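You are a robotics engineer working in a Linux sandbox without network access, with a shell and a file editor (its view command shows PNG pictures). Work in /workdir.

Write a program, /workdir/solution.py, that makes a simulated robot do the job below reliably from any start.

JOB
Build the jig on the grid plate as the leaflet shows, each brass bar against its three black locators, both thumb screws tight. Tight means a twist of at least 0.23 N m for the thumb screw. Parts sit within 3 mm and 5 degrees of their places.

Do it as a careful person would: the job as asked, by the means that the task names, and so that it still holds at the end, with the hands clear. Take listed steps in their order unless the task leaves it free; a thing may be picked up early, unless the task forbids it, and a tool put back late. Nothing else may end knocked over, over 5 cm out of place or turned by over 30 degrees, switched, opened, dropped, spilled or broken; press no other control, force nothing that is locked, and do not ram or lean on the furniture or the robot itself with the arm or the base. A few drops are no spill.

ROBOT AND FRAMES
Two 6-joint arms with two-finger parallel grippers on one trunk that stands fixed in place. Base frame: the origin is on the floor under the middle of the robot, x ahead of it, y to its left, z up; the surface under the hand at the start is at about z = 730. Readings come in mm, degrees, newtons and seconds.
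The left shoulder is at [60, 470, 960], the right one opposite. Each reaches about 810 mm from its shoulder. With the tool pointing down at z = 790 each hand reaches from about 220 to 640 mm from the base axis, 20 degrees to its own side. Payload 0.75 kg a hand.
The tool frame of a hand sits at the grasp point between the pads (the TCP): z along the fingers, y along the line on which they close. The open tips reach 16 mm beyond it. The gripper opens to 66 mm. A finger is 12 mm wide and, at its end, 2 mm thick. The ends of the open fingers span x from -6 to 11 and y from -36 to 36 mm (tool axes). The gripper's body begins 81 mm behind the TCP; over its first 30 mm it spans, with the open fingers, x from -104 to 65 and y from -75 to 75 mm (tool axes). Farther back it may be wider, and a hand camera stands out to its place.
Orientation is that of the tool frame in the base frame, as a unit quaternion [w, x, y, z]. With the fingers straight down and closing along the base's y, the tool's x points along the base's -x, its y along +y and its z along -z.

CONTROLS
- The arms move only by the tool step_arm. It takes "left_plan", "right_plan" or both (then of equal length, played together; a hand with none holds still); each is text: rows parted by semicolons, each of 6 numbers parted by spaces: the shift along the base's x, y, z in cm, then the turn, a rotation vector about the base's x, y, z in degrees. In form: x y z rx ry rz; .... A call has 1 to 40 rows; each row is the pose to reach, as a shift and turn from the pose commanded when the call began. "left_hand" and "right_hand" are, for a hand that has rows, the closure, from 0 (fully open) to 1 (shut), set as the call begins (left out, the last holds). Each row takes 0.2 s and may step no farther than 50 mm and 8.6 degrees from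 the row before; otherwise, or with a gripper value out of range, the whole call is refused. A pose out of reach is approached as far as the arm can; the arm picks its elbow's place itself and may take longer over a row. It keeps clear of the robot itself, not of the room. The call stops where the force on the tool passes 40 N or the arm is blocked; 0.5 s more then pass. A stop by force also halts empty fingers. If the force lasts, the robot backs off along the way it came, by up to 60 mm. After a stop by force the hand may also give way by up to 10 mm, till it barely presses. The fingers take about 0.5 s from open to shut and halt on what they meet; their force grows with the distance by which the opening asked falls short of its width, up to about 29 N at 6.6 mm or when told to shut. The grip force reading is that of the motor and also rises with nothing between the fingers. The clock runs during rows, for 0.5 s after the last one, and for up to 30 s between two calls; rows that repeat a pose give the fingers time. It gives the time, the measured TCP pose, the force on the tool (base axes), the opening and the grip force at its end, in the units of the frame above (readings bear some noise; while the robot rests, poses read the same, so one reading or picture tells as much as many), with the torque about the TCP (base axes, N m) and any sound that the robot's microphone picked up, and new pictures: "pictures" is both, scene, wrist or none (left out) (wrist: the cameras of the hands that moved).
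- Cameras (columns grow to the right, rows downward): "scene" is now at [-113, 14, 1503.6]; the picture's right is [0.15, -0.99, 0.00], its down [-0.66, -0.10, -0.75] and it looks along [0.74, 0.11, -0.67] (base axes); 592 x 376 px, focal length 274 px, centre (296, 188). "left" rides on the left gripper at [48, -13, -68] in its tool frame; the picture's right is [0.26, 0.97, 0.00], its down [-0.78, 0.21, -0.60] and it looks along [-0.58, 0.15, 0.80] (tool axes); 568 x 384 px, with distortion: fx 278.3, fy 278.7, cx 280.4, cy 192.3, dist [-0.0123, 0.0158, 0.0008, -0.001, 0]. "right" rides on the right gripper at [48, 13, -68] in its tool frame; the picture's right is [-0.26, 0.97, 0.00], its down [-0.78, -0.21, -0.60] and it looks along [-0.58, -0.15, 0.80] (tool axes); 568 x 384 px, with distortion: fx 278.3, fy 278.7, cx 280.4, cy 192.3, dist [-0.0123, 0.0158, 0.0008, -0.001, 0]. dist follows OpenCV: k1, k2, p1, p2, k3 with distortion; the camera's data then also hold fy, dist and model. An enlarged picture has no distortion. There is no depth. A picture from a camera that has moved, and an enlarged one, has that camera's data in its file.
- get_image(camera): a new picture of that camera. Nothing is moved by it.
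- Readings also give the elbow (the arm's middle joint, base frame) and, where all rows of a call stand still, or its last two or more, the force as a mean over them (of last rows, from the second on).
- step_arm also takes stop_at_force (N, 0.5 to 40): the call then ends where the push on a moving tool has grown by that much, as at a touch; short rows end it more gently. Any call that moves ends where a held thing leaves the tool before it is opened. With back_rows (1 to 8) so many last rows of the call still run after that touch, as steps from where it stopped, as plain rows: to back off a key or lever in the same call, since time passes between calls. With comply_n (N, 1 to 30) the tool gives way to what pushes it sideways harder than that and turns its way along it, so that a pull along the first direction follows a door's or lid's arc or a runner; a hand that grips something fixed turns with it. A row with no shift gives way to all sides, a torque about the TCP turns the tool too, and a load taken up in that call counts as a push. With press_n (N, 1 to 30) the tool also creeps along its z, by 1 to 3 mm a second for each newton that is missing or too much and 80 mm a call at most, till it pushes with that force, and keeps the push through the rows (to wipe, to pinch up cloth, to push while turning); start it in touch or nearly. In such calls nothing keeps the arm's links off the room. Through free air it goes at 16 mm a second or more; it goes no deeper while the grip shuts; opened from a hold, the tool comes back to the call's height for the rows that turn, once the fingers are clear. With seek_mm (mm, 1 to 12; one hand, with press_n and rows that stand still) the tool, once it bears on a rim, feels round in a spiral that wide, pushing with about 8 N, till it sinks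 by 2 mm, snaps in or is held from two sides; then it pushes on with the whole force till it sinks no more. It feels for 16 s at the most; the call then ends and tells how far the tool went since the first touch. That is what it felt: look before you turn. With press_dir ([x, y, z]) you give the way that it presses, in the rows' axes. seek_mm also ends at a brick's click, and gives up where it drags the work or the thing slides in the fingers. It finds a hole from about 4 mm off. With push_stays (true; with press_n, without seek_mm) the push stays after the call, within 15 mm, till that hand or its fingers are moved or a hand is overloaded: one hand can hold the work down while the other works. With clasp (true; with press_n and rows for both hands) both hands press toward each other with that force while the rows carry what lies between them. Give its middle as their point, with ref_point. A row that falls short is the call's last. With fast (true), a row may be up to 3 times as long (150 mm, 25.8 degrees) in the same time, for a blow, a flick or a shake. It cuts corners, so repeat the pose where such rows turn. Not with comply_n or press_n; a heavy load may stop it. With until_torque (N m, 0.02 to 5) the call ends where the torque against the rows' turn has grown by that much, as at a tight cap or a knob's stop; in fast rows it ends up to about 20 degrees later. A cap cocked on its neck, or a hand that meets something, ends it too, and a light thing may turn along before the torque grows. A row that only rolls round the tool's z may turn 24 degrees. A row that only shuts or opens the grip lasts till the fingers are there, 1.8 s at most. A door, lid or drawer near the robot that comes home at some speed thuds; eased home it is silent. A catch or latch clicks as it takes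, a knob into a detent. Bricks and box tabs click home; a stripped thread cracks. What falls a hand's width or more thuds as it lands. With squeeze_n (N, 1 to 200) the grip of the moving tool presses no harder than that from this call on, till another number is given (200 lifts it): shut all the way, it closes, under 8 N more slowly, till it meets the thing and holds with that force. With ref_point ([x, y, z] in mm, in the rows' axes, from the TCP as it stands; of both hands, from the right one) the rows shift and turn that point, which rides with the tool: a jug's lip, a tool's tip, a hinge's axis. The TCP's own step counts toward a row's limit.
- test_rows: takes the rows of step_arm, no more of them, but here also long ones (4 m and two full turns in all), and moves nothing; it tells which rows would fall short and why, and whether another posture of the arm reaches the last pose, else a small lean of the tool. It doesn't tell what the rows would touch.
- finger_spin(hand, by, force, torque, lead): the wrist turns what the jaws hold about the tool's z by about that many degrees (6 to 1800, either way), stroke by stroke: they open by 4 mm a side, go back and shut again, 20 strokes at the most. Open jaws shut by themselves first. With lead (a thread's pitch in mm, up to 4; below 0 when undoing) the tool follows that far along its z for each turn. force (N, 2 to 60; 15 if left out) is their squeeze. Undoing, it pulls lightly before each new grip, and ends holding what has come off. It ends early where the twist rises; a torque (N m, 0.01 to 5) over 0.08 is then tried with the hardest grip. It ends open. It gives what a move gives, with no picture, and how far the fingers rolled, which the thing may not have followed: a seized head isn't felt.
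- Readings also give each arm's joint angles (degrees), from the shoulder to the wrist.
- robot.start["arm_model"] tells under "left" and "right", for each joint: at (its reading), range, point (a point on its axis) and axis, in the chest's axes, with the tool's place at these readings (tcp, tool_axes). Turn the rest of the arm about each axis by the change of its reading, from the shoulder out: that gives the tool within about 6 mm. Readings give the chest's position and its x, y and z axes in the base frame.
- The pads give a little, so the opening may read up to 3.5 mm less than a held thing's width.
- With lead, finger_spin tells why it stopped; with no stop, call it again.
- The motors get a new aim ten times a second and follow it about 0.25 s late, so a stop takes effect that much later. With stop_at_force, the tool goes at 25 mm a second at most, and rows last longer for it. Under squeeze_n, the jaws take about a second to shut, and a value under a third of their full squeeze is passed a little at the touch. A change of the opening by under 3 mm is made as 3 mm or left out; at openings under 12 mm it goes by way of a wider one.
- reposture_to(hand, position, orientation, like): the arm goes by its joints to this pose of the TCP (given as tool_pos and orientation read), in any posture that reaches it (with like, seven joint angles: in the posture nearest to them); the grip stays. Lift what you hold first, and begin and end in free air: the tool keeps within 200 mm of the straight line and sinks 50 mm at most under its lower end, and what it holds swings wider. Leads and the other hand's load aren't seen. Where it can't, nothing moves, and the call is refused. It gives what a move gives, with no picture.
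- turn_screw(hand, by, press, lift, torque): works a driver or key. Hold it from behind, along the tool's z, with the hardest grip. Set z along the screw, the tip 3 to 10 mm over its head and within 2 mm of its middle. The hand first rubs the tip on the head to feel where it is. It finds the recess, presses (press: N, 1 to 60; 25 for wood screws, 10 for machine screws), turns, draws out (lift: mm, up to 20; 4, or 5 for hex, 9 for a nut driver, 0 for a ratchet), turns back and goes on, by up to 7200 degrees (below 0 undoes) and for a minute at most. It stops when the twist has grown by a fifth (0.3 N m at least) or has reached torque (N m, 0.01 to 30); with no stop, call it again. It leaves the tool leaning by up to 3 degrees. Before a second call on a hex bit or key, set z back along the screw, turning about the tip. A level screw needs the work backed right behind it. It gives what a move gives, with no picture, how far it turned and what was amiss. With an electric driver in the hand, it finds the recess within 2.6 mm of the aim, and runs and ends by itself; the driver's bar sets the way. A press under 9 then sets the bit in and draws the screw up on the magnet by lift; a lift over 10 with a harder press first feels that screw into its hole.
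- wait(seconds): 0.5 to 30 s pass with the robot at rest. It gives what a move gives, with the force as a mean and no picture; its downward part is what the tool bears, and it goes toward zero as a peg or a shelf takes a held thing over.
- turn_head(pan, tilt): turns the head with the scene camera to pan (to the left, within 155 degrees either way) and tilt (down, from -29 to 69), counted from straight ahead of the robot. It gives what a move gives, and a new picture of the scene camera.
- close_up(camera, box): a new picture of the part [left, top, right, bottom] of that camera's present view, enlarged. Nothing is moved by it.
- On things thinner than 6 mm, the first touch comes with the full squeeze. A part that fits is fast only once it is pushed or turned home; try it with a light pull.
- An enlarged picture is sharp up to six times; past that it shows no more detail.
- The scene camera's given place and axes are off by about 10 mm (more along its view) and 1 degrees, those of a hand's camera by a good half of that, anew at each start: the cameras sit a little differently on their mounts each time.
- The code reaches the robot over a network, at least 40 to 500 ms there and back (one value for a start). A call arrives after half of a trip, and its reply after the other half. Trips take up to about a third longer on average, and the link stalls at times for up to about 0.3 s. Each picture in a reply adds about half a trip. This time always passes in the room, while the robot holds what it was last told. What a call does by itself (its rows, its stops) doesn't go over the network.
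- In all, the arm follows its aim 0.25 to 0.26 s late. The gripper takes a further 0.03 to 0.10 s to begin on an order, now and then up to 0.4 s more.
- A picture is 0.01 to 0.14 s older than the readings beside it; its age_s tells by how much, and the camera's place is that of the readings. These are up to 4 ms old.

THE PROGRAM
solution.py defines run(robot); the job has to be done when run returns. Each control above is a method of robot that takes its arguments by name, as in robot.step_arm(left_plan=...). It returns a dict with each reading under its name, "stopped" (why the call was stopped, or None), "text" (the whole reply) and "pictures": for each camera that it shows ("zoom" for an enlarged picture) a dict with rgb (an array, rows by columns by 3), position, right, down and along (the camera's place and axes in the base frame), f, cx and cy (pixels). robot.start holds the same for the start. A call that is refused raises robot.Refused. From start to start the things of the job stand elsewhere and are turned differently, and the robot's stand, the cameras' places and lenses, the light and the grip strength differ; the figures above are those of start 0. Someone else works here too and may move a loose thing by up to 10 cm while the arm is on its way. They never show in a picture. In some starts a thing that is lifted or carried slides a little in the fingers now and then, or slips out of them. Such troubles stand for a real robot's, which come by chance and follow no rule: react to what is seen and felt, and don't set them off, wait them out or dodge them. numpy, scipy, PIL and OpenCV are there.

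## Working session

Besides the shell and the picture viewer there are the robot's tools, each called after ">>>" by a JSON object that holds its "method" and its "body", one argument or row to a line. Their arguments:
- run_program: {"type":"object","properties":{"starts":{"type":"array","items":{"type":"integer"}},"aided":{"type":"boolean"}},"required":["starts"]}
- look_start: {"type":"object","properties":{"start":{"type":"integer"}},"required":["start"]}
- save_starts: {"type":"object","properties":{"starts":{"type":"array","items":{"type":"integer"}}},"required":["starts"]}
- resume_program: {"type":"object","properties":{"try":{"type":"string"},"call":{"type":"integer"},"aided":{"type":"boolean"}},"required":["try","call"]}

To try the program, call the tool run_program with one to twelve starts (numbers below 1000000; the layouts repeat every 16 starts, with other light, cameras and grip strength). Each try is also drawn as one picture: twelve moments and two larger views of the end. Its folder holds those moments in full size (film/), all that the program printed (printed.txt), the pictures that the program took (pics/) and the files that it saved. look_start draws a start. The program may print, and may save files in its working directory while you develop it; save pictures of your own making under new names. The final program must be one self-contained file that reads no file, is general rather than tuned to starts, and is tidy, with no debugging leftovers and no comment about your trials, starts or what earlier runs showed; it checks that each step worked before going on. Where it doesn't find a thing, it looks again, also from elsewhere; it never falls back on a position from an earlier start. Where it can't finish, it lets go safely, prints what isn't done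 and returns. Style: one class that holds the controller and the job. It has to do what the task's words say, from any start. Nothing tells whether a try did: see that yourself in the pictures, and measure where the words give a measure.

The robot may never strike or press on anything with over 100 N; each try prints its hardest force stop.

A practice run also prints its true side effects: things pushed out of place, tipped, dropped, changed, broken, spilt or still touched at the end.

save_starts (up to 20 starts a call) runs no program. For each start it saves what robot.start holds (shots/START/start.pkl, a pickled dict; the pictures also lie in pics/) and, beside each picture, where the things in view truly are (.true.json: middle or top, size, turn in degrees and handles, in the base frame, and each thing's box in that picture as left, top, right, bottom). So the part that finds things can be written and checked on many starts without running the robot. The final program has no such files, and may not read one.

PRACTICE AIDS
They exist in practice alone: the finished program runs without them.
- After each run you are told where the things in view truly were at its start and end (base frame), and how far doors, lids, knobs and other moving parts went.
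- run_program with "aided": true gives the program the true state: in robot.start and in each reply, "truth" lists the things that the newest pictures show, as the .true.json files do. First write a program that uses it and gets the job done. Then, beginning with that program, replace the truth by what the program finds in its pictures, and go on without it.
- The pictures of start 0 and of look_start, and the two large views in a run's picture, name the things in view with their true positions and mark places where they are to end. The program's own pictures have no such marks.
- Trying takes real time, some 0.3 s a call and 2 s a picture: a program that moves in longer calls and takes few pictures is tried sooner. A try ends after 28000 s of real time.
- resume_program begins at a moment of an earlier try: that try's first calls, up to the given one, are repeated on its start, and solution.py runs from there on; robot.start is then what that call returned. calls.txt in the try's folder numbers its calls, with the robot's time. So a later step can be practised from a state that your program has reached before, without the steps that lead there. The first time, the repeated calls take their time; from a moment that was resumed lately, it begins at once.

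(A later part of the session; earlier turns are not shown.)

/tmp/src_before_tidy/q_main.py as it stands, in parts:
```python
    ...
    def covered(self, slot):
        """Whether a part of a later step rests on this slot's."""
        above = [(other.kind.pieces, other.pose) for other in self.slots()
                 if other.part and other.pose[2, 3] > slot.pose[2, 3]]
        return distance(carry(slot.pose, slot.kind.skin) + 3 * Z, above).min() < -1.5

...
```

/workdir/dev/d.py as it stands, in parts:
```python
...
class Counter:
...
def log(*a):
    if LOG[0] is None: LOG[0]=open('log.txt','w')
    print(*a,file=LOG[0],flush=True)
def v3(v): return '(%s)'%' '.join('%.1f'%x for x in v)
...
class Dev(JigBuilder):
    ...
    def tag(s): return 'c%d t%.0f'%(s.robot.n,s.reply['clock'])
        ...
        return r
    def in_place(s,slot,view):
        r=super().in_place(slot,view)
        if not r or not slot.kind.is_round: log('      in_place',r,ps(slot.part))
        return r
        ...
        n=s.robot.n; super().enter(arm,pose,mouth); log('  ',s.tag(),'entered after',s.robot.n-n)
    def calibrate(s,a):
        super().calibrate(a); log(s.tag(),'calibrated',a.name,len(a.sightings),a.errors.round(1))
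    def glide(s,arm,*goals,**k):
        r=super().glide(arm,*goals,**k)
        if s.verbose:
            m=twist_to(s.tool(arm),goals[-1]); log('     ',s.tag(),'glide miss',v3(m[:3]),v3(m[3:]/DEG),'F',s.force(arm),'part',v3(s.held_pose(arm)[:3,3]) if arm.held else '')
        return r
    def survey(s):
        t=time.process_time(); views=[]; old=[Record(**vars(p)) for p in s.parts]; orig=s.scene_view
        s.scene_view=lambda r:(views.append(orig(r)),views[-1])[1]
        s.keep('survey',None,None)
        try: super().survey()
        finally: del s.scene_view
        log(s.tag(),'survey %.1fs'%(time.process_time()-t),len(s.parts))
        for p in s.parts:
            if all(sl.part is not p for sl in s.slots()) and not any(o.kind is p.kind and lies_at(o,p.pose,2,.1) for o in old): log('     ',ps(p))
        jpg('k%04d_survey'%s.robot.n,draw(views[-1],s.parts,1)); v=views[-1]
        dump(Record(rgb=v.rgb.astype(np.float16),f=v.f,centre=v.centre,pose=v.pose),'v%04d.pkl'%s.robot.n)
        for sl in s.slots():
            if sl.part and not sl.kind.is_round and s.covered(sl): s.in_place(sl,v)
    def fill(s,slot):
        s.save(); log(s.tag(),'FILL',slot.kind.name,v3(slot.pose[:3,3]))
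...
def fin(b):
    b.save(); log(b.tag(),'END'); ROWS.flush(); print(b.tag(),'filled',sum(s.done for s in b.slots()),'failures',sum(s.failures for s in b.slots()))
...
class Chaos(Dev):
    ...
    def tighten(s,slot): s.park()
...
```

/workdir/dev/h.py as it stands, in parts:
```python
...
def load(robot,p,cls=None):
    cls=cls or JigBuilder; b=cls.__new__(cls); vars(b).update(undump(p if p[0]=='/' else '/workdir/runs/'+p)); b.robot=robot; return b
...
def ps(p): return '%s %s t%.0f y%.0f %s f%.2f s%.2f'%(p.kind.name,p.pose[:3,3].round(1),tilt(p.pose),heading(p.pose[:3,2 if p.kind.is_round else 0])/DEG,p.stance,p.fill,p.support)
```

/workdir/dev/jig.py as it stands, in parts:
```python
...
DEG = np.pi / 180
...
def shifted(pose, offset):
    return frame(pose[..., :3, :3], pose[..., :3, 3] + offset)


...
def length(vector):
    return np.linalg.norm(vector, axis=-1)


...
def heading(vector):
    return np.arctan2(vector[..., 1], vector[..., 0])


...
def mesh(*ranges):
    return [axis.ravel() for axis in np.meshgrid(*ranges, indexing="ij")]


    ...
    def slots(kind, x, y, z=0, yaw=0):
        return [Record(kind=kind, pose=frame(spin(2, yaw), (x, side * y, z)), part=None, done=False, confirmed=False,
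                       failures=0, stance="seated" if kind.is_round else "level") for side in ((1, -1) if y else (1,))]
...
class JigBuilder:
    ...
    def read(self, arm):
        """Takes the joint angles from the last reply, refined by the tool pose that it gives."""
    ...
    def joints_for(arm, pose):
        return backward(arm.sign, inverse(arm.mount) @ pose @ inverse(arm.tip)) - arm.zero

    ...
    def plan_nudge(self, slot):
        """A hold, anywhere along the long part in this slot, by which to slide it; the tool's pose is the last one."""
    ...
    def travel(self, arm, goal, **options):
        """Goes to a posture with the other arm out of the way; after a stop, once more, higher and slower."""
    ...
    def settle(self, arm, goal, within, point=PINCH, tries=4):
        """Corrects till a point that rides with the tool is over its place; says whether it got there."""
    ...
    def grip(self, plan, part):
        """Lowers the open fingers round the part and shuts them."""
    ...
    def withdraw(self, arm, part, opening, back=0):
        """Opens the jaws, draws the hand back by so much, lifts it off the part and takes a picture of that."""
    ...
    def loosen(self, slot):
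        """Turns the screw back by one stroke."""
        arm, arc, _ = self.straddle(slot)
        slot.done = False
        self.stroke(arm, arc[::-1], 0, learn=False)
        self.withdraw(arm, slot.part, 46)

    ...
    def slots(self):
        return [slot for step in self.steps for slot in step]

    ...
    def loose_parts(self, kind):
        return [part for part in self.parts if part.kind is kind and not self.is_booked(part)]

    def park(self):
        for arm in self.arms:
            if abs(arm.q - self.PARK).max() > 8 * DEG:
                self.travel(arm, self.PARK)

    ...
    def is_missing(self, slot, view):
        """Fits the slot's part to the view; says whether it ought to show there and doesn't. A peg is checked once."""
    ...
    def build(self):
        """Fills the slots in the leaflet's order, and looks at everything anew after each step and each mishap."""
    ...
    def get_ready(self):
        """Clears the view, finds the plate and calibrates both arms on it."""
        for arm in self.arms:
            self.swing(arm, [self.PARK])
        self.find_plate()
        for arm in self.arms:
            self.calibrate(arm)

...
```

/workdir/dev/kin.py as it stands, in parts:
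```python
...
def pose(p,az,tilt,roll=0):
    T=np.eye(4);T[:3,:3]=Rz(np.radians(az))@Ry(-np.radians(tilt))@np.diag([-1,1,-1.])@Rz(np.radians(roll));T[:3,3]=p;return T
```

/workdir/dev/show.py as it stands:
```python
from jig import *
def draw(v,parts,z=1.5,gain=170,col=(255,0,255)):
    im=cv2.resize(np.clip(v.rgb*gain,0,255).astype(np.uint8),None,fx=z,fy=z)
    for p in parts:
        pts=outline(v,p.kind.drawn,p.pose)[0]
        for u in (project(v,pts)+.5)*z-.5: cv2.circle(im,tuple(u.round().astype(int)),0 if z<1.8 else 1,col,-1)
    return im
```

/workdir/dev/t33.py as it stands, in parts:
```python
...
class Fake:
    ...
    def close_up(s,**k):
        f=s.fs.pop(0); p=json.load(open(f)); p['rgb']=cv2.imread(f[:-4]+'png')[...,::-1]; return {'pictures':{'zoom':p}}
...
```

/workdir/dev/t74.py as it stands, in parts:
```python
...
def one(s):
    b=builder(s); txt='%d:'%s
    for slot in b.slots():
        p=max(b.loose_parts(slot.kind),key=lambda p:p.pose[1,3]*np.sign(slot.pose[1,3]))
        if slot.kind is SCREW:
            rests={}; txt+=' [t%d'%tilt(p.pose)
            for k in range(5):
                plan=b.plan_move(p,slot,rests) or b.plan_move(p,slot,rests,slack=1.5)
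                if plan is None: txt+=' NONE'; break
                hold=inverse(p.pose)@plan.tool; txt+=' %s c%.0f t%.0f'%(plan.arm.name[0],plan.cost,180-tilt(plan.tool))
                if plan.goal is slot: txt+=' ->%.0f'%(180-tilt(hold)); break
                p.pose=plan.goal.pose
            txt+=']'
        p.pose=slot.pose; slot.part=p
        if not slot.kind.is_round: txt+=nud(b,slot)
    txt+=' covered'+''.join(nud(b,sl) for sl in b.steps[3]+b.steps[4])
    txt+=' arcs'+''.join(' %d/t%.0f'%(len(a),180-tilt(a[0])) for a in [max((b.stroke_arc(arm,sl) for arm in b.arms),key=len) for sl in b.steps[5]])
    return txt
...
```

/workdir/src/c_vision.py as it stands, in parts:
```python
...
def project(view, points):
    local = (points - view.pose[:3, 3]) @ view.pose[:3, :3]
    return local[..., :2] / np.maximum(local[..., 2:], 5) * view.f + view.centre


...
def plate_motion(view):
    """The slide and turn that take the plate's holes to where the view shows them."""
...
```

```bash
cd /workdir/dev; export OMP_NUM_THREADS=1; cat sub.py; cat build.sh; cat > e.py <<'EOF'
t=open('t74.py').read()
t=t.replace("""        p=max(b.loose_parts(slot.kind),key""","""        if not b.loose_parts(slot.kind):
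            p=Record(kind=slot.kind,pose=slot.pose); b.parts.append(p); slot.part=p; txt+=' [MISSING %s]'%slot.kind.name; continue
        p=max(b.loose_parts(slot.kind),key""")
open('t74.py','w').write(t)
t=open('d.py').read()
a=t.index("    def in_place"); b=t.index("    def calibrate")
t=t[:a]+'''    def is_missing(s,slot,view):
        r=super().is_missing(slot,view)
        if r or not slot.kind.is_round: log('      missing',r,ps(slot.part))
        return r
    def enter(s,arm,pose,mouth):
        n=s.robot.n; o=super().enter(arm,pose,mouth); log('  ',s.tag(),'entered after',s.robot.n-n,v3(o)); return o
    def follow_plate(s,view):
        m=plate_motion(view); log('      plate moved',v3(m[:3,3]),'%.2fdeg'%(heading(m[:3,0])/DEG)); super().follow_plate(view)
    def press_home(s,*a):
        v,s.verbose=s.verbose,True
        try: super().press_home(*a)
        finally: s.verbose=v
'''+t[b:]
t=t.replace("""        for sl in s.slots():
            if sl.part and not sl.kind.is_round and s.covered(sl): s.in_place(sl,v)
""","")
open('d.py','w').write(t)
EOF
python e.py; time python t74.py
```

```text
def sub(f,a,b,n=1):
    f='/workdir/src/'+[x for x in __import__('os').listdir('/workdir/src') if x.startswith(f)][0]
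    s=open(f).read(); assert s.count(a)==n,(f,a,s.count(a)); open(f,'w').write(s.replace(a,b))
#!/bin/sh
cat /workdir/src/[a-z]_*.py > /workdir/dev/jig.py
0: (b 5 t40 o50) (b 5 t35 o50) (s 4 t45 o42) (s -4 t40 o42) [t90 l c4 t46 ->45] [t76 r c0 t42 ->35] covered (b -46 t55 o50) (b -46 t55 o50) (s 20 t40 o42) (s -20 t40 o42) arcs 25/t44 29/t36
1: (b 5 t35 o50) (b -0 t20 o50) (s 0 t30 o42) (s -0 t15 o42) [t89 l c8 t34 l c0 t42 ->35] [t77 r c2 t39 ->40] covered (b -46 t55 o50) (b -46 t55 o50) (s 20 t35 o42) (s -20 t35 o42) arcs 31/t20 37/t12
2: (b 5 t35 o50) (b -0 t20 o50) (s 0 t30 o42) (s -0 t15 o42) [t126 l c6 t11 l c0 t42 ->35] [t77 r c3 t45 ->35] covered (b -46 t55 o50) (b -46 t55 o50) (s 20 t35 o42) (s -20 t35 o42) arcs 31/t20 37/t12
3: (b 5 t35 o50) (b -0 t20 o50) (s 0 t30 o42) (s -0 t15 o42) [t96 l c4 t14 l c0 t42 ->35] [t83 r c0 t44 ->40] covered (b -46 t55 o50) (b -46 t55 o50) (s 20 t35 o42) (s -20 t35 o42) arcs 31/t20 37/t12
4: (b 5 t35 o50) (b -0 t20 o50) (s 0 t30 o42) (s -0 t15 o42) [t73 l c0 t39 ->35] [t77 r c6 t28 ->50] covered (b -46 t55 o50) (b -46 t55 o50) (s 20 t35 o42) (s -20 t35 o42) arcs 31/t20 37/t12
5: (b 5 t35 o50) (b -0 t20 o50) (s 0 t30 o42) (s -0 t15 o42) [t90 l c4 t46 ->45] [t1 r c0 t9 ->10] covered (b -46 t55 o50) (b -46 t55 o50) (s 20 t35 o42) (s -20 t35 o42) arcs 31/t20 37/t12
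6: (b 5 t35 o50) (b -0 t20 o50) (s 0 t30 o42) (s -0 t15 o42) [t106 l c6 t24 l c0 t42 ->35] [t87 r c0 t42 ->45] covered (b -46 t55 o50) (b -46 t55 o50) (s 20 t35 o42) (s -20 t35 o42) arcs 31/t20 37/t12
7: (b 5 t35 o50) (b 5 t40 o50) (s 0 t40 o42) (s -8 t50 o42) [t1 l c0 t34 ->35] [t87 r c9 t21 r c0 t42 ->35] covered (b -46 t55 o50) (b -46 t55 o50) (s 20 t35 o42) (s -20 t40 o42) arcs 29/t24 23/t36
8: (b 5 t35 o50) (b -0 t20 o50) (s 0 t30 o42) (s -0 t15 o42) [t87 l c3 t42 ->45] [t1 r c0 t9 ->10] covered (b -46 t55 o50) (b -46 t55 o50) (s 20 t35 o42) (s -20 t35 o42) arcs 31/t20 37/t12
9: (b 5 t35 o50) (b -0 t20 o50) (s 0 t30 o42) [MISSING strap] [t1 l c0 t33 ->35] [t85 r c0 t45 ->40] covered (b -46 t55 o50) (b -46 t55 o50) (s 20 t35 o42) (s -20 t35 o42) arcs 31/t20 37/t12
10: (b 5 t50 o50) (b -0 t20 o50) (s 12 t55 o42) (s 0 t35 o42) [t77 l c1 t43 ->35] [t1 r c0 t9 ->10] covered (b -46 t55 o50) (b -46 t55 o50) (s 20 t55 o42) (s -20 t35 o42) arcs 19/t44 35/t12
11: (b 5 t35 o50) (b -0 t20 o50) (s 0 t30 o42) (s -0 t15 o42) [t77 l c0 t42 ->35] [t1 r c0 t9 ->10] covered (b -46 t55 o50) (b -46 t55 o50) (s 20 t35 o42) (s -20 t35 o42) arcs 31/t20 37/t12
12: (b 5 t35 o50) (b -0 t20 o50) (s 0 t30 o42) (s -0 t15 o42) [t92 l c3 t48 ->45] [t0 r c0 t9 ->10] covered (b -46 t55 o50) (b -46 t55 o50) (s 20 t35 o42) (s -20 t35 o42) arcs 31/t20 37/t12
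13: (b 5 t35 o50) (b 5 t40 o50) (s 0 t40 o42) (s -8 t50 o42) [t77 l c0 t42 ->35] [t77 r c0 t42 ->35] covered (b -46 t55 o50) (b -46 t55 o50) (s 20 t35 o42) (s -20 t40 o42) arcs 29/t24 23/t36
14: (b 5 t35 o50) (b -0 t20 o50) (s 0 t30 o42) (s -0 t15 o42) [t90 l c1 t46 ->45] [t64 r c0 t30 ->35] covered (b -46 t55 o50) (b -46 t55 o50) (s 20 t35 o42) (s -20 t35 o42) arcs 31/t20 37/t12
15: (b 5 t35 o50) (b 5 t40 o50) (s 0 t40 o42) (s -8 t50 o42) [t77 l c0 t43 ->35] [t91 r c0 t46 ->45] covered (b -46 t55 o50) (b -46 t55 o50) (s 20 t35 o42) (s -20 t40 o42) arcs 29/t24 23/t36
real	0m38.628s
user	1m11.809s
sys	0m1.005s
```

```bash
cd /workdir; cat src/c_vision.py | sed -n 150,247p; cat dev/h.py
```

```text
        pixels = project(view, corners)
        hull = cv2.convexHull(pixels.astype(np.float32), returnPoints=False)[:, 0]
        sides = pixels[np.roll(hull, -1)] - pixels[hull]
        way = np.r_[0, np.cumsum(length(sides))]
        marks = np.arange(0.5, way[-1], max(2.0, way[-1] / 90))
        side = np.searchsorted(way, marks) - 1
        share = ((marks - way[side]) / (way[side + 1] - way[side]))[:, None]
        points = corners[hull[side]] * (1 - share) + corners[np.roll(hull, -1)[side]] * share
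        normals = unit(sides[side]) @ [[0, -1], [1, 0]]
        shown = in_picture(view, project(view, points), 5)
        shown &= ~hidden(eye, points, [([other for other in pieces if other is not piece and other.hides], pose)])
        found.append((points[shown], normals[shown], np.full(shown.sum(), index)))
    points, normals, owner = (np.concatenate(column) for column in zip(*found))
    shown = ~hidden(eye, points, view.blockers, 0.4)
    return points[shown], normals[shown], owner[shown]


def find_edges(view, pixels, normals, colours, reach):
    """Along each normal, the offset of the likeliest edge of a thing of that colour, its weight and its clearness."""
    steps = np.arange(-reach - 4, reach + 4.1, 0.5)
    lines = pixels[:, None] + steps[:, None] * normals[:, None]
    across = normals[:, None] @ [[0, 1], [-1, 0]]
    profile = sum(sample(view.rgb, lines + k * across) for k in (-1, 0, 1)) / 3
    slope = length(gaussian_filter1d(profile, 1.6, axis=1, order=1))
    contrast = slope / np.sqrt(profile.mean(2) + 0.1)
    member = np.zeros_like(slope)
    for colour in set(colours):
        member[colours == colour] = likeness(profile[colours == colour], colour)
    inside, outside = np.roll(member, 4, 1), np.roll(member, -4, 1)
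    before, after = np.roll(slope, 1, 1), np.roll(slope, -1, 1)
    clearness = ramp(contrast, 0.004, 0.012) * contrast / (contrast + 0.015)
    clearness *= (slope >= before) & (slope > after) & (abs(steps) <= reach)
    weight = clearness * (0.1 + 0.9 * inside) * (1 - 0.5 * outside)
    rows, best = np.arange(len(pixels)), np.argmax(weight / (1 + (2 * steps / reach) ** 2), 1)
    fine = 0.25 * (after - before)[rows, best] / np.maximum((2 * slope - before - after)[rows, best], 1e-9)
    return steps[best] + np.clip(fine, -0.25, 0.25), weight[rows, best], clearness[rows, best]


EDGE_BIAS = 0.35  # pixels by which blur and glare may move all edges of an outline inward or outward


def fit_shape(pieces, pose, view, prior, reaches=(8, 5, 3, 2)):
    """Moves the pieces till their outlines lie on the edges in the view.

    The view brings its blockers; prior(pose) gives further residuals in units of their spread.
    Returns the pose and how well its outline is borne out, from 0 to 1.
    """
    colours, support = np.array([piece.colour for piece in pieces]), 0.0
    nudges = np.diag([0.1] * 3 + [0.003] * 3)
    damping = np.diag([1 / 15] * 3 + [1 / 0.3] * 3 + [1 / EDGE_BIAS]) ** 2
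    for reach in reaches:
        points, normals, owner = outline(view, pieces, pose)
        if len(points) <= 5:
            return pose, 0.0
        pixels, strain = project(view, points), prior(pose)
        offsets, weights, clearness = find_edges(view, pixels, normals, colours[owner], reach)
        pull = np.transpose([((project(view, points + 0.1 * axis) - pixels) * normals).sum(1) * 10
                             for axis in (X, Y, Z)])
        rows = np.c_[pull, np.cross(points - pose[:3, 3], pull), np.ones(len(pull))]
        bend = np.transpose([(prior(nudged(pose, nudge)) - strain) / nudge.sum() for nudge in nudges] + [0 * strain])
        step = np.zeros(7)
        for spread in np.geomspace(reach, reach / 5, 4):
            trust = weights / (1 + ((offsets - rows @ step) / spread) ** 2) ** 2 / max(reach / 2, 1) ** 2
            step = np.linalg.solve(rows.T @ (trust[:, None] * rows) + bend.T @ bend + damping,
                                   rows.T @ (trust * offsets) - bend.T @ strain)
        pose = nudged(pose, step[:6])
        met = np.exp(-(offsets - rows @ step) ** 2)
        support = max(np.mean(met * np.minimum(2.5 * weights, 1)), np.mean(met * np.minimum(2.5 * clearness, 1)) - 0.25)
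    return pose, support


def hue_saturation_value(rgb):
    red, green, blue = np.moveaxis(rgb, -1, 0)
    value = np.maximum(np.maximum(red, green), blue)
    hue = np.arctan2(np.sqrt(3) * (green - blue), 2 * red - green - blue) / DEG
    return hue, (value - np.minimum(np.minimum(red, green), blue)) / (value + 0.04), value


# Middle and half width of the hue, and the least saturation. Brass also mirrors its surroundings.
PAINTS = {"blue": [(223, 12, 0.45)], "green": [(131, 28, 0.25)], "red": [(0, 9, 0.42)], "orange": [(23, 8, 0.56)],
          "brass": [(44, 9, 0.5), (57, 8, 0.22)]}


def likeness(rgb, colour):
    """From 0 to 1, how far these pixels have that colour."""
    hue, saturation, value = hue_saturation_value(rgb)
    if colour in ("finger", "hole"):
        return ramp(value, 0.7, 0.5)
    if colour == "black":
        warm_glow = 0.07 * (abs(hue - 25) < 35) * ramp(value, 0.42, 0.3)
        return ramp(value, 0.62, 0.5) * ramp(saturation * (value + 0.04) - warm_glow, 0.1, 0.06)
    if colour == "steel":
        return ramp(saturation, 0.25, 0.16) * ramp(value, 0.25, 0.42)
    if colour == "orange":
        saturation = saturation * np.maximum(value, 1)  # glare adds white
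    return np.max([ramp(abs(wrap(hue - middle, 360)), width + 5, width) * ramp(saturation, least, least + 0.12)
                   for middle, width, least in PAINTS[colour]], 0)

"""dev harness"""
from jig import *
from show import draw
import pickle, time, sys
np.set_printoptions(precision=2,suppress=True,linewidth=200)
KN={k.name:k for k in KINDS}
class Pk(pickle.Pickler):
    def persistent_id(s,o):
        if o is FIXTURES: return 'FIX'
        for k in KINDS:
            if o is k: return k.name
            if o is k.pieces: return 'p:'+k.name
class Up(pickle.Unpickler):
    def persistent_load(s,i): return FIXTURES if i=='FIX' else KN[i[2:]].pieces if i[:2]=='p:' else KN[i]
def dump(o,p):
    with open(p,'wb') as f: Pk(f).dump(o)
def undump(p):
    o=Up(open(p,"rb")).load(); d=o[0] if isinstance(o,tuple) else o
    if isinstance(d,dict) and "arms" in d:
        d.setdefault("strictness",1.0)
        for a in d["arms"]: vars(a).setdefault("barred",[])
    return o
def save(b,p='state.pkl'): dump({k:v for k,v in vars(b).items() if k!='robot'},p)
def load(robot,p,cls=None):
    cls=cls or JigBuilder; b=cls.__new__(cls); vars(b).update(undump(p if p[0]=='/' else '/workdir/runs/'+p)); b.robot=robot; return b
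def put(name,im): cv2.imwrite(name,im[...,::-1])
def tilt(pose): return np.arccos(pose[2,2].clip(-1,1))/DEG
def ps(p): return '%s %s t%.0f y%.0f %s f%.2f s%.2f'%(p.kind.name,p.pose[:3,3].round(1),tilt(p.pose),heading(p.pose[:3,2 if p.kind.is_round else 0])/DEG,p.stance,p.fill,p.support)
```

```bash
cd /workdir/dev; cat >> d.py <<'EOF'
def truth(b,what):
    T=b.robot.get_image(camera='scene').get('truth') or []
    if isinstance(T,dict): T=T.get('things',T)
    log(b.tag(),'TRUTH',what,str([t for t in T if any(k in str(t) for k in('bar','strap','screw','plate'))])[:1800])
def shove(b,slot,d):
    arm,goal,op=b.plan_nudge(slot); log(b.tag(),'SHOVE',slot.kind.name)
    b.travel(arm,b.joints_for(arm,shifted(goal,40*Z)),opening=op)
    b.grip(Record(arm=arm,tool=goal,opening=op),slot.part)
    g=shifted(goal,d); b.glide(arm,g,pace=.2,hold=2); b.settle(arm,g,.6); b.withdraw(arm,slot.part,op)
def one_side(robot):
    b=Dev(Counter(robot)); b.most=14
    try:
        b.get_ready()
        side=1 if length(b.arms[0].mount[:2,3])>length(b.arms[1].mount[:2,3]) else -1
        steps=[[s for s in step if s.pose[1,3]*side>0] for step in b.steps]
        b.steps=steps[:4]; b.build(); truth(b,'bar laid')
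        shove(b,steps[3][0],np.array([-3.5,2*side,0])); b.park(); truth(b,'bar shoved'); b.build(); truth(b,'bar fixed')
        b.steps=steps[:5]; b.build(); truth(b,'strap laid')
        shove(b,steps[4][0],np.array([3.5,1*side,0])); b.park(); truth(b,'strap shoved'); b.build(); truth(b,'strap fixed')
        b.steps=steps; b.build(); truth(b,'tight')
        b.loosen(steps[5][0]); shove(b,steps[3][0],np.array([-4,2*side,0])); b.tighten(steps[5][0]); steps[5][0].done=True
        b.park(); truth(b,'shoved under strap'); b.build(); truth(b,'end')
    except Enough: print('ENOUGH')
    except Exception: print(traceback.format_exc())
    finally: fin(b)
EOF
cd ..; sh dev/build.sh; cat > solution.py <<'EOF'
import sys; sys.path.insert(0,'/workdir/dev')
from d import *
def run(robot): one_side(robot)
EOF
python - <<'EOF'
import json,glob
f=glob.glob('/workdir/shots/7/pics/*scene*.true.json')[0]
print(str(json.load(open(f)))[:1200])
EOF
```

```text
{'time_s': 0.0, 'things': [{'name': 'rest pad', 'centre': [452.0, 344.0, 742.0], 'size': [22.0, 22.0, 24.0], 'yaw': 66.0, 'tilt': 0, 'foot_top_z': [730.0, 754.0], 'box': [236, 166, 243, 173]}, {'name': 'rest pad', 'centre': [474.0, 441.0, 742.0], 'size': [22.0, 22.0, 24.0], 'yaw': 144.0, 'tilt': 0, 'foot_top_z': [730.0, 754.0], 'box': [215, 158, 221, 165]}, {'name': 'locator', 'centre': [571.0, 220.0, 763.0], 'size': [28.0, 28.0, 38.0], 'yaw': -90.0, 'tilt': 0, 'foot_top_z': [744.0, 782.0], 'box': [275, 143, 282, 153]}, {'name': 'locator', 'centre': [453.0, 274.0, 749.0], 'size': [28.0, 28.0, 38.0], 'yaw': 32.0, 'tilt': 0, 'foot_top_z': [730.0, 768.0], 'box': [253, 165, 261, 175]}, {'name': 'locator', 'centre': [571.0, 340.0, 763.0], 'size': [28.0, 28.0, 38.0], 'yaw': -90.0, 'tilt': 0, 'foot_top_z': [744.0, 782.0], 'box': [245, 139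, 253, 148]}, {'name': 'heel post', 'centre': [418.0, 42.0, 750.0], 'size': [20.0, 20.0, 40.0], 'yaw': -48.0, 'tilt': 0, 'foot_top_z': [730.0, 770.0], 'box': [313, 183, 319, 193]}, {'name': 'brass bar', 'centre': [674.0, 240.0, 750.0], 'size': [32.0, 100.0, 16.0], 'yaw': -90.0, 'tilt': 0, 'foot_top_z': [742.0, 758.0], 'box': [273, 125, 286, 144]}, {'name'
```

```bash
cd /workdir/dev; cat > e.py <<'EOF'
t=open('d.py').read()
a=t.index("def truth"); b=t.index("def shove")
t=t[:a]+'''def truth(b,what):
    px=project(b.scene,np.transpose(mesh([-90,90],[-150,150],[0,50]))); lo,hi=px.min(0),px.max(0)
    try:
        T=b.robot.close_up(camera='scene',box=[int(v) for v in (*lo,*hi)]).get('truth') or []
        if isinstance(T,dict): T=T.get('things',T)
        log(b.tag(),'TRUTH',what,'; '.join('%s %s y%s t%s'%(t['name'],t.get('centre'),t.get('yaw'),t.get('tilt')) for t in T if any(k in t['name'] for k in('bar','strap','screw','plate','post'))))
    except Exception as e: log('TRUTH?',repr(e))
'''+t[b:]
open('d.py','w').write(t)
EOF
python e.py; python -c "
import sys; sys.argv=['t']
import d"; cd ..
```

```text
(no output)
```

>>> {"method": "run_program", "body": {
  "starts": [1039,1015,1008,1018],
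  "aided": true
}}

```text
start 1039: the program ran to its end; ended at 1195 s after 544 calls; force stops 0; side effects: none; picture: runs/035_start1039/film.png
truly, at the start (base frame, mm): rest pad middle [427.0, 354.0, 742.0], turned 66.0 degrees; rest pad middle [426.0, 242.0, 742.0], turned -164.0 degrees; locator middle [571.0, 220.0, 763.0], turned -90.0 degrees; locator middle [571.0, 280.0, 763.0], turned -90.0 degrees; locator middle [571.0, 340.0, 763.0], turned -90.0 degrees; heel post middle [538.0, 390.0, 762.0], turned 138.0 degrees; brass bar middle [674.0, 240.0, 750.0], turned -90.0 degrees; strap clamp middle [740.0, 306.0, 748.0], turned -29.0 degrees; rest pad middle [463.0, -215.0, 742.0], turned 124.0 degrees; rest pad middle [382.0, -200.0, 742.0], turned 75.0 degrees; locator middle [429.0, -162.0, 744.0], turned 95.0 degrees; locator middle [571.0, -220.0, 763.0], turned -90.0 degrees; locator middle [460.0, -264.0, 746.0], turned 92.0 degrees; heel post middle [439.0, 34.0, 750.0], turned 172.0 degrees; brass bar middle [674.0, -180.0, 750.0], turned -90.0 degrees; strap clamp middle [747.0, -292.0, 748.0], turned 121.0 degrees
truly, at the end (base frame, mm): rest pad middle [427.0, 354.0, 742.0], turned 66.0 degrees; rest pad middle [426.0, 242.0, 742.0], turned -164.0 degrees; locator middle [571.0, 220.0, 763.0], turned -90.0 degrees; locator middle [571.0, 280.0, 763.0], turned -90.0 degrees; locator middle [571.0, 340.0, 763.0], turned -90.0 degrees; heel post middle [539.0, 390.0, 762.0], turned 137.0 degrees; brass bar middle [674.0, 240.0, 750.0], turned -90.0 degrees; strap clamp middle [740.0, 306.0, 748.0], turned -29.0 degrees; locator middle [540.0, 2.0, 769.0], turned 15.0 degrees; locator middle [599.0, 1.0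, 769.0], turned -15.0 degrees; locator middle [630.0, -29.0, 769.0], turned -84.0 degrees; heel post middle [569.0, -89.0, 770.0], turned -156.0 degrees; brass bar middle [566.0, -29.0, 782.0], turned -92.0 degrees; strap clamp middle [569.0, -58.0, 796.0], turned -90.0 degrees; datum ball middle [457.0, 145.0, 754.0], turned 179.0 degrees; setting post middle [429.0, -304.0, 756.0], turned 34.0 degrees
the brass bar does not get down to its pads
the brass bar is a little off its place
the strap is a little off its place
the strap is a little off its place
the brass bar is a little off its place
c544 t1188 filled 9 failures 5

start 1015: the program ran to its end; ended at 758 s after 363 calls; force stops 0; side effects: none; picture: runs/035_start1015/film.png
truly, at the start (base frame, mm): rest pad middle [452.0, 344.0, 742.0], turned 66.0 degrees; rest pad middle [474.0, 441.0, 742.0], turned 144.0 degrees; locator middle [571.0, 220.0, 763.0], turned -90.0 degrees; locator middle [453.0, 274.0, 749.0], turned 32.0 degrees; locator middle [571.0, 340.0, 763.0], turned -90.0 degrees; heel post middle [418.0, 42.0, 750.0], turned -48.0 degrees; brass bar middle [674.0, 240.0, 750.0], turned -90.0 degrees; strap clamp middle [763.0, 309.0, 748.0], turned -17.0 degrees; rest pad middle [418.0, -359.0, 742.0], turned 21.0 degrees; rest pad middle [449.0, -16.0, 742.0], turned 91.0 degrees; locator middle [461.0, -179.0, 749.0], turned 120.0 degrees; locator middle [571.0, -220.0, 763.0], turned -90.0 degrees; locator middle [460.0, -338.0, 746.0], turned -91.0 degrees; heel post middle [530.0, -380.0, 750.0], turned 103.0 degrees; brass bar middle [674.0, -180.0, 750.0], turned -90.0 degrees; strap clamp middle [735.0, -275.0, 748.0], turned 114.0 degrees
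truly, at the end (base frame, mm): rest pad middle [452.0, 344.0, 742.0], turned 66.0 degrees; rest pad middle [474.0, 441.0, 742.0], turned 144.0 degrees; locator middle [571.0, 220.0, 763.0], turned -90.0 degrees; locator middle [453.0, 274.0, 749.0], turned 32.0 degrees; locator middle [571.0, 340.0, 763.0], turned -90.0 degrees; heel post middle [418.0, 42.0, 750.0], turned -48.0 degrees; brass bar middle [674.0, 240.0, 750.0], turned -90.0 degrees; strap clamp middle [571.0, -68.0, 774.0], turned 149.0 degrees; rest pad middle [600.0, -29.0, 762.0], turned -15.0 degrees; rest pad middle [540.0, -29.0, 762.0], turned 109.0 degrees; locator middle [539.0, 1.0, 769.0], turned 173.0 degrees; locator middle [600.0, 1.0, 769.0], turned -115.0 degrees; locator middle [630.0, -29.0, 769.0], turned 154.0 degrees; heel post middle [569.0, -90.0, 770.0], turned 15.0 degrees; brass bar middle [565.0, -30.0, 782.0], turned -92.0 degrees; strap clamp middle [750.0, -194.0, 748.0], turned 117.0 degrees
the brass bar is a little off its place
the strap is not where it was
no hand can take the strap
no hand can take the strap
the strap is a little off its place
Traceback (most recent call last):
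  File "/workdir/dev/d.py", line 39, in head_offset
    try: o=super().head_offset(arm,slot)
           ~~~~~~~~~~~~~~~~~~~^^^^^^^^^^
  File "/workdir/dev/jig.py", line 1676, in head_offset
    raise Failed("the thumb screw is not seen in its place")
jig.Failed: the thumb screw is not seen in its place

During handling of the above exception, another exception occurred:

Traceback (most recent call last):
  File "/workdir/dev/d.py", line 180, in one_side
    b.steps=steps; b.build(); truth(b,'tight')
                   ~~~~~~~^^
  File "/workdir/dev/jig.py", line 1939, in build
    self.fill(slot)
    ~~~~~~~~~^^^^^^
  File "/workdir/dev/d.py", line 86, in fill
    try: return super().fill(slot)
                ~~~~~~~~~~~~^^^^^^
  File "/workdir/dev/jig.py", line 1867, in fill
    if not self.tighten(slot):
           ~~~~~~~~~~~~^^^^^^
  File "/workdir/dev/jig.py", line 1709, in tighten
    offset = self.head_offset(arm, slot)
  File "/workdir/dev/d.py", line 40, in head_offset
    finally: jpg('k%04d_head'%s.robot.n,draw(s.hand_view(arm),[slot.part],1))
                                        ~~~~^^^^^^^^^^^^^^^^^^^^^^^^^^^^^^^^
  File "/workdir/dev/show.py", line 5, in draw
    pts=outline(v,p.kind.drawn,p.pose)[0]
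                  ^^^^^^
AttributeError: 'NoneType' object has no attribute 'kind'

c363 t758 filled 8 failures 5

start 1008: the program ran to its end; ended at 1059 s after 450 calls; force stops 1, the hardest at 40 N; side effects: none; picture: runs/035_start1008/film.png
truly, at the start (base frame, mm): rest pad middle [455.0, -23.0, 742.0], turned -11.0 degrees; rest pad middle [454.0, 86.0, 742.0], turned -10.0 degrees; locator middle [571.0, 170.0, 763.0], turned -90.0 degrees; locator middle [571.0, 230.0, 763.0], turned -90.0 degrees; locator middle [571.0, 290.0, 763.0], turned -90.0 degrees; heel post middle [464.0, 392.0, 750.0], turned -38.0 degrees; brass bar middle [674.0, 190.0, 750.0], turned -90.0 degrees; strap clamp middle [689.0, 250.0, 748.0], turned 22.0 degrees; rest pad middle [503.0, -426.0, 742.0], turned -165.0 degrees; rest pad middle [471.0, -193.0, 754.0], turned -78.0 degrees; locator middle [571.0, -210.0, 763.0], turned -90.0 degrees; locator middle [571.0, -270.0, 763.0], turned -90.0 degrees; locator middle [462.0, -346.0, 749.0], turned -46.0 degrees; heel post middle [440.0, -413.0, 750.0], turned -176.0 degrees; brass bar middle [674.0, -230.0, 750.0], turned -90.0 degrees; strap clamp middle [651.0, -354.0, 748.0], turned 140.0 degrees
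truly, at the end (base frame, mm): rest pad middle [541.0, 38.0, 762.0], turned -11.0 degrees; rest pad middle [600.0, 38.0, 762.0], turned -45.0 degrees; locator middle [540.0, 8.0, 769.0], turned -173.0 degrees; locator middle [600.0, 8.0, 769.0], turned -63.0 degrees; locator middle [631.0, 38.0, 769.0], turned -135.0 degrees; heel post middle [570.0, 99.0, 770.0], turned 7.0 degrees; brass bar middle [567.0, 38.0, 782.0], turned -89.0 degrees; strap clamp middle [571.0, 68.0, 796.0], turned -89.0 degrees; rest pad middle [471.0, -193.0, 754.0], turned -78.0 degrees; locator middle [571.0, -210.0, 763.0], turned -90.0 degrees; locator middle [571.0, -270.0, 763.0], turned -90.0 degrees; locator middle [462.0, -346.0, 749.0], turned -46.0 degrees; heel post middle [440.0, -413.0, 750.0], turned -176.0 degrees; brass bar middle [674.0, -230.0, 750.0], turned -90.0 degrees; strap clamp middle [651.0, -354.0, 748.0], turned 140.0 degrees; datum ball middle [447.0, 182.0, 754.0], turned -177.0 degrees
the brass bar does not get down to its pads
the brass bar is a little off its place
the strap is a little off its place
the brass bar is a little off its place
c450 t1051 filled 9 failures 4

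start 1018: the program ran to its end; ended at 1116 s after 497 calls; force stops 0; side effects: none; picture: runs/035_start1018/film.png
truly, at the start (base frame, mm): rest pad middle [428.0, 151.0, 742.0], turned 139.0 degrees; rest pad middle [437.0, 336.0, 742.0], turned -170.0 degrees; locator middle [571.0, 120.0, 763.0], turned -90.0 degrees; locator middle [571.0, 180.0, 763.0], turned -90.0 degrees; locator middle [571.0, 240.0, 763.0], turned -90.0 degrees; heel post middle [461.0, 233.0, 750.0], turned -120.0 degrees; brass bar middle [674.0, 140.0, 750.0], turned -90.0 degrees; strap clamp middle [710.0, 313.0, 748.0], turned -17.0 degrees; rest pad middle [440.0, -422.0, 742.0], turned -100.0 degrees; rest pad middle [438.0, -313.0, 742.0], turned 32.0 degrees; locator middle [571.0, -260.0, 763.0], turned -90.0 degrees; locator middle [571.0, -320.0, 763.0], turned -90.0 degrees; locator middle [538.0, -374.0, 761.0], turned 180.0 degrees; heel post middle [411.0, -370.0, 750.0], turned -104.0 degrees; brass bar middle [674.0, -280.0, 750.0], turned -90.0 degrees; strap clamp middle [726.0, -375.0, 748.0], turned 90.0 degrees
truly, at the end (base frame, mm): rest pad middle [539.0, -10.0, 762.0], turned 90.0 degrees; rest pad middle [599.0, -10.0, 762.0], turned -132.0 degrees; locator middle [539.0, -40.0, 769.0], turned -85.0 degrees; locator middle [599.0, -40.0, 769.0], turned -150.0 degrees; locator middle [629.0, -10.0, 769.0], turned -82.0 degrees; heel post middle [569.0, 50.0, 770.0], turned -179.0 degrees; brass bar middle [564.0, -9.0, 782.0], turned -90.0 degrees; strap clamp middle [568.0, 20.0, 796.0], turned -90.0 degrees; rest pad middle [440.0, -422.0, 742.0], turned -100.0 degrees; rest pad middle [438.0, -313.0, 742.0], turned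 32.0 degrees; locator middle [571.0, -260.0, 763.0], turned -90.0 degrees; locator middle [571.0, -320.0, 763.0], turned -90.0 degrees; locator middle [538.0, -374.0, 761.0], turned 180.0 degrees; heel post middle [411.0, -370.0, 750.0], turned -104.0 degrees; brass bar middle [674.0, -280.0, 750.0], turned -90.0 degrees; strap clamp middle [726.0, -375.0, 748.0], turned 90.0 degrees
the locator did not find its hole
the brass bar is a little off its place
the strap is a little off its place
c497 t1107 filled 9 failures 3
```

```bash
cd /workdir/runs; grep -n -A400 "FILL brass" 035_start1039/log.txt | cut -c1-330 | grep -v "^.*head (\|stroke n" | head -150
```

```text
86:c184 t386 FILL brass bar (-4.0 -60.0 12.0)
87-   plan right c3.2 tilt45 az0 op50 direct 0.1s
88-   c185 t399 look brass bar [ 104.4 -209.9  -20.3] t0 y-180 askew f0.79 s0.83 d (-1.2 0.0 -0.4) 0.9s
89-   plan right c4.9 tilt45 az0 op50 direct 0.1s
90-   c193 t413 hand s0.60 w31.4 (1.8 -1.4 -0.7) 0.6deg
91-   c194 t416 hand s0.54 w31.4 (-0.4 0.2 0.0) 0.4deg
92-c200 t425 FAILED the brass bar does not get down to its pads
93-      plate moved (0.0 0.0 0.0) 0.00deg
94-c217 t447 survey 7.7s 20
95:c217 t447 FILL brass bar (-4.0 -60.0 12.0)
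96-   plan right c2.1 tilt45 az29 op50 direct 0.4s
97-   c218 t460 look brass bar [-187.5    0.8  -32.5] t1 y30 askew f0.70 s0.82 d (-1.1 0.5 -0.6) 1.6s
98-   plan right c3.1 tilt50 az30 op50 direct 0.4s
99-   c224 t472 hand s0.55 w31.4 (2.3 0.4 -1.1) 0.3deg
100-   c225 t476 hand s0.57 w31.4 (0.7 -0.1 -0.0) 0.4deg
101-      c232 t487 glide miss (-0.6 -0.4 0.6) (-0.2 -0.1 -0.2) F (-14.2 -17.3 1.2) part (-6.5 -62.5 11.6)
102-      c233 t488 glide miss (-0.6 -1.7 0.3) (-0.3 -0.1 -0.2) F (-15.1 -17.6 1.4) part (-3.5 -60.8 11.3)
103-      c234 t490 glide miss (-0.6 -2.9 0.3) (-0.5 0.0 -0.4) F (-18.9 -21.5 3.4) part (-1.6 -60.2 11.3)
104-      c235 t491 glide miss (-1.3 -3.5 0.3) (-0.7 0.1 -0.4) F (-23.0 -25.9 5.8) part (-0.9 -59.3 11.2)
105-   c237 t495 look brass bar [ -3.7 -60.   11.2] t0 y0 level f0.72 s0.76 d (-2.8 -0.7 -0.0) 0.9s
106-      plate moved (0.2 0.1 0.0) 0.03deg
107-      missing False brass bar [ -3.9 -59.8  12. ] t0 y0 level f0.72 s0.76
108-c244 t501 survey 8.3s 20
109-c245 t501 TRUTH bar laid heel post [538.0, 390.0, 762.0] y138.0 t13; brass bar [674.0, 240.0, 750.0] y-90.0 t0; strap clamp [740.0, 306.0, 748.0] y-29.0 t0; heel post [569.0, -90.0, 770.0] y-156.0 t0; brass bar [565.0, -30.0, 782.0] y-90.0 t0; strap clamp [747.0, -292.0, 748.0] y121.0 t0
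110-c245 t501 SHOVE brass bar
111-c261 t538 TRUTH bar shoved heel post [538.0, 390.0, 762.0] y138.0 t13; brass bar [674.0, 240.0, 750.0] y-90.0 t0; strap clamp [740.0, 306.0, 748.0] y-29.0 t0; heel post [569.0, -90.0, 770.0] y-156.0 t0; brass bar [561.0, -31.0, 782.0] y-90.0 t0; strap clamp [747.0, -292.0, 748.0] y121.0 t0
112-      plate moved (-0.0 0.0 0.0) -0.01deg
113-      missing False brass bar [ -7.9 -60.9  12. ] t0 y0 level f0.72 s0.76
114-c267 t538 survey 6.8s 20
115:c267 t538 FILL brass bar (-4.0 -60.0 12.0)
116-      c276 t561 glide miss (-1.1 1.1 2.3) (0.3 -0.2 -0.1) F (-9.2 -9.4 5.2) part 
117-      c277 t563 glide miss (-0.9 -1.1 2.2) (-0.5 -0.1 -0.3) F (-20.2 -21.4 8.9) part 
118-      c278 t564 glide miss (-1.8 -2.3 2.2) (-1.0 0.1 -0.2) F (-21.0 -18.9 11.9) part 
119-      plate moved (0.6 0.5 0.0) 0.16deg
120-      missing False brass bar [ -3.9 -59.8  12. ] t0 y-0 level f0.72 s0.76
121-c287 t574 survey 7.5s 20
122-c288 t574 TRUTH bar fixed heel post [538.0, 390.0, 762.0] y138.0 t13; brass bar [674.0, 240.0, 750.0] y-90.0 t0; strap clamp [740.0, 306.0, 748.0] y-29.0 t0; heel post [570.0, -90.0, 770.0] y-156.0 t0; brass bar [566.0, -29.0, 782.0] y-90.0 t0; strap clamp [747.0, -292.0, 748.0] y121.0 t0
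123-      plate moved (-0.0 -0.0 0.0) -0.00deg
124-      missing False brass bar [ -3.9 -59.8  12. ] t0 y-0 level f0.72 s0.76
125-c294 t574 survey 7.8s 20
126-c294 t574 FILL strap (0.0 -90.0 28.0)
127-   plan None 0.1s
128-   turn right c12.5 tilt55 az-9 by50
129-   c295 t597 look strap [ 174.8 -323.5  -20. ] t0 y120 level f0.81 s0.72 d (-2.7 -0.0 -0.1) 0.9s
130-   plan None 0.1s
131-   turn right c11.7 tilt55 az-10 by50
132-   c304 t616 look strap [ 170.3 -322.1  -19.9] t0 y170 level f0.80 s0.58 d (13.9 -0.6 0.1) 3.2s
133-   plan right c3.3 tilt50 az-10 op42 direct 0.1s
134-   c305 t621 look strap [ 173.1 -323.2  -20. ] t0 y170 level f0.85 s0.65 d (2.8 -1.0 -0.1) 0.8s
135-   plan right c5.2 tilt50 az-10 op42 direct 0.1s
136-   c311 t632 hand s0.68 w23.6 (2.6 1.0 -0.4) 1.3deg
137-   c312 t639 hand s0.59 w23.4 (-0.0 0.2 -0.5) 0.2deg
138-   c320 t650 look strap [ -1.2 -91.9  28. ] t0 y90 level f0.88 s0.76 d (0.3 -2.4 0.2) 0.9s
139-      plate moved (-0.0 0.0 0.0) -0.01deg
140-      missing False brass bar [ -3.9 -59.8  12. ] t0 y-0 level f0.72 s0.76
141-      missing False strap [ -1.4 -92.1  28. ] t0 y90 level f0.88 s0.76
142-c327 t655 survey 7.5s 20
143-c327 t655 FILL strap (0.0 -90.0 28.0)
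144-      plate moved (-0.0 0.0 0.0) -0.00deg
145-      missing False brass bar [ -3.9 -59.7  12. ] t0 y-0 level f0.72 s0.76
146-      missing False strap [ -0.4 -90.1  28. ] t0 y91 level f0.88 s0.76
147-c348 t690 survey 7.3s 20
148-c349 t690 TRUTH strap laid heel post [538.0, 390.0, 762.0] y138.0 t13; brass bar [674.0, 240.0, 750.0] y-90.0 t0; strap clamp [740.0, 306.0, 748.0] y-29.0 t0; heel post [570.0, -90.0, 770.0] y-156.0 t0; brass bar [566.0, -29.0, 782.0] y-90.0 t0; strap clamp [570.0, -59.0, 796.0] y-89.0 t0
149-c349 t690 SHOVE strap
150-c362 t722 TRUTH strap shoved heel post [538.0, 390.0, 762.0] y138.0 t13; brass bar [674.0, 240.0, 750.0] y-90.0 t0; strap clamp [740.0, 306.0, 748.0] y-29.0 t0; heel post [570.0, -90.0, 770.0] y-156.0 t0; brass bar [566.0, -29.0, 782.0] y-90.0 t0; strap clamp [573.0, -61.0, 796.0] y-89.0 t0
151-      plate moved (0.0 0.0 0.0) 0.00deg
152-      missing False brass bar [ -3.9 -59.7  12. ] t0 y-0 level f0.72 s0.76
153-      missing False strap [  2.8 -91.2  28. ] t0 y91 level f0.88 s0.76
154-c368 t722 survey 7.2s 20
155-c368 t722 FILL strap (0.0 -90.0 28.0)
156-      plate moved (0.0 -0.0 0.0) -0.00deg
157-      missing False brass bar [ -3.9 -59.6  12. ] t0 y-0 level f0.72 s0.76
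158-      missing False strap [ -2.2 -89.7  28. ] t0 y91 level f0.88 s0.76
159-c388 t755 survey 7.0s 20
160-c389 t755 TRUTH strap fixed heel post [538.0, 390.0, 762.0] y138.0 t13; brass bar [674.0, 240.0, 750.0] y-90.0 t0; strap clamp [740.0, 306.0, 748.0] y-29.0 t0; heel post [570.0, -90.0, 770.0] y-156.0 t0; brass bar [566.0, -29.0, 782.0] y-90.0 t0; strap clamp [568.0, -59.0, 796.0] y-89.0 t0
161-      plate moved (-0.0 -0.0 0.0) 0.00deg
162-      missing False brass bar [ -3.9 -59.6  12. ] t0 y0 level f0.72 s0.76
163-      missing False strap [ -2.2 -89.7  28. ] t0 y91 level f0.88 s0.76
164-c395 t755 survey 7.2s 20
165-c395 t755 FILL thumb screw (0.0 -90.0 40.0)
166-   plan right c0.2 tilt46 az83 op48 direct 0.5s
167-   c396 t774 look thumb screw [ -36.3 -402.5  -16.4] t92 y-95 askew f0.76 s0.53 d (-0.9 0.2 0.1) 2.9s
168-   plan right c2.9 tilt47 az81 op48 direct 0.4s
169-   c401 t787 hand s0.51 w28.8 (2.1 -0.2 -1.6) 1.6deg
170-   c402 t793 hand s0.62 w28.8 (1.0 0.1 -0.3) 0.5deg
171-   c406 t799 entered after 4 (0.0 0.0 0.0)
172-   c407 t800 hand s0.66 w28.8 (-0.1 -0.1 0.0) 0.4deg
212-      plate moved (-0.6 0.6 0.0) -0.31deg
213-      missing False brass bar [ -4.6 -59.7  12. ] t0 y0 level f0.72 s0.76
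214-      missing False strap [ -1.4 -89.8  28. ] t0 y92 level f0.88 s0.76
215-c462 t1004 survey 7.1s 20
216-      red pin [-139.1 -335.9  -20. ] t0 y-44 level f0.72 s0.90
217-      thumb screw [-72.1 468.6 -18.5] t78 y149 askew f0.69 s0.75
218-c463 t1004 TRUTH tight heel post [538.0, 390.0, 762.0] y138.0 t14; brass bar [674.0, 240.0, 750.0] y-90.0 t0; strap clamp [740.0, 306.0, 748.0] y-29.0 t0; heel post [569.0, -89.0, 770.0] y-156.0 t0; brass bar [565.0, -29.0, 782.0] y-90.0 t0; strap clamp [568.0, -59.0, 796.0] y-89.0 t0
221-c469 t1029 SHOVE brass bar
229-c496 t1096 TRUTH shoved under strap heel post [538.0, 390.0, 762.0] y138.0 t14; brass bar [674.0, 240.0, 750.0] y-90.0 t0; strap clamp [740.0, 306.0, 748.0] y-29.0 t0; heel post [569.0, -89.0, 770.0] y-156.0 t0; brass bar [563.0, -31.0, 782.0] y-91.0 t0; strap clamp [568.0, -59.0, 796.0] y-89.0 t0
230-      plate moved (0.0 0.0 0.0) -0.01deg
231-      missing False brass bar [ -6.3 -61.8  12. ] t0 y-1 level f0.72 s0.76
232-      missing False strap [ -1.3 -89.8  28. ] t0 y92 level f0.88 s0.76
233-c502 t1096 survey 7.6s 20
234:c502 t1096 FILL brass bar (-4.0 -60.0 12.0)
237-      c514 t1134 glide miss (-0.3 0.3 1.0) (0.2 -0.1 -0.0) F (-9.5 -11.6 6.5) part 
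238-      c515 t1135 glide miss (-0.7 -1.0 0.8) (-0.5 0.1 -0.3) F (-14.1 -18.1 9.2) part 
239-      c516 t1137 glide miss (-2.3 -2.5 0.8) (-0.6 0.3 -0.8) F (-20.2 -22.1 10.4) part 
240-      plate moved (0.8 0.3 0.0) 0.17deg
241-      missing False brass bar [ -3.6 -60.1  12. ] t0 y-2 level f0.72 s0.76
242-      missing False strap [ -0.8 -89.7  28. ] t0 y90 level f0.88 s0.76
243-c525 t1145 survey 5.6s 20
244-c525 t1145 FILL thumb screw (0.0 -90.0 40.0)
250-      plate moved (-0.0 -0.1 0.0) -0.03deg
251-      missing False brass bar [ -4.1 -60.1  12. ] t0 y-1 level f0.72 s0.76
252-      missing False strap [ -1.1 -89.7  28. ] t0 y91 level f0.88 s0.76
253-c543 t1188 survey 5.7s 20
254-c544 t1188 TRUTH end heel post [539.0, 390.0, 762.0] y137.0 t14; brass bar [674.0, 240.0, 750.0] y-90.0 t0; strap clamp [740.0, 306.0, 748.0] y-29.0 t0; heel post [569.0, -89.0, 770.0] y-156.0 t0; brass bar [566.0, -29.0, 782.0] y-92.0 t0; strap clamp [569.0, -58.0, 796.0] y-90.0 t0
255-c544 t1188 END
```

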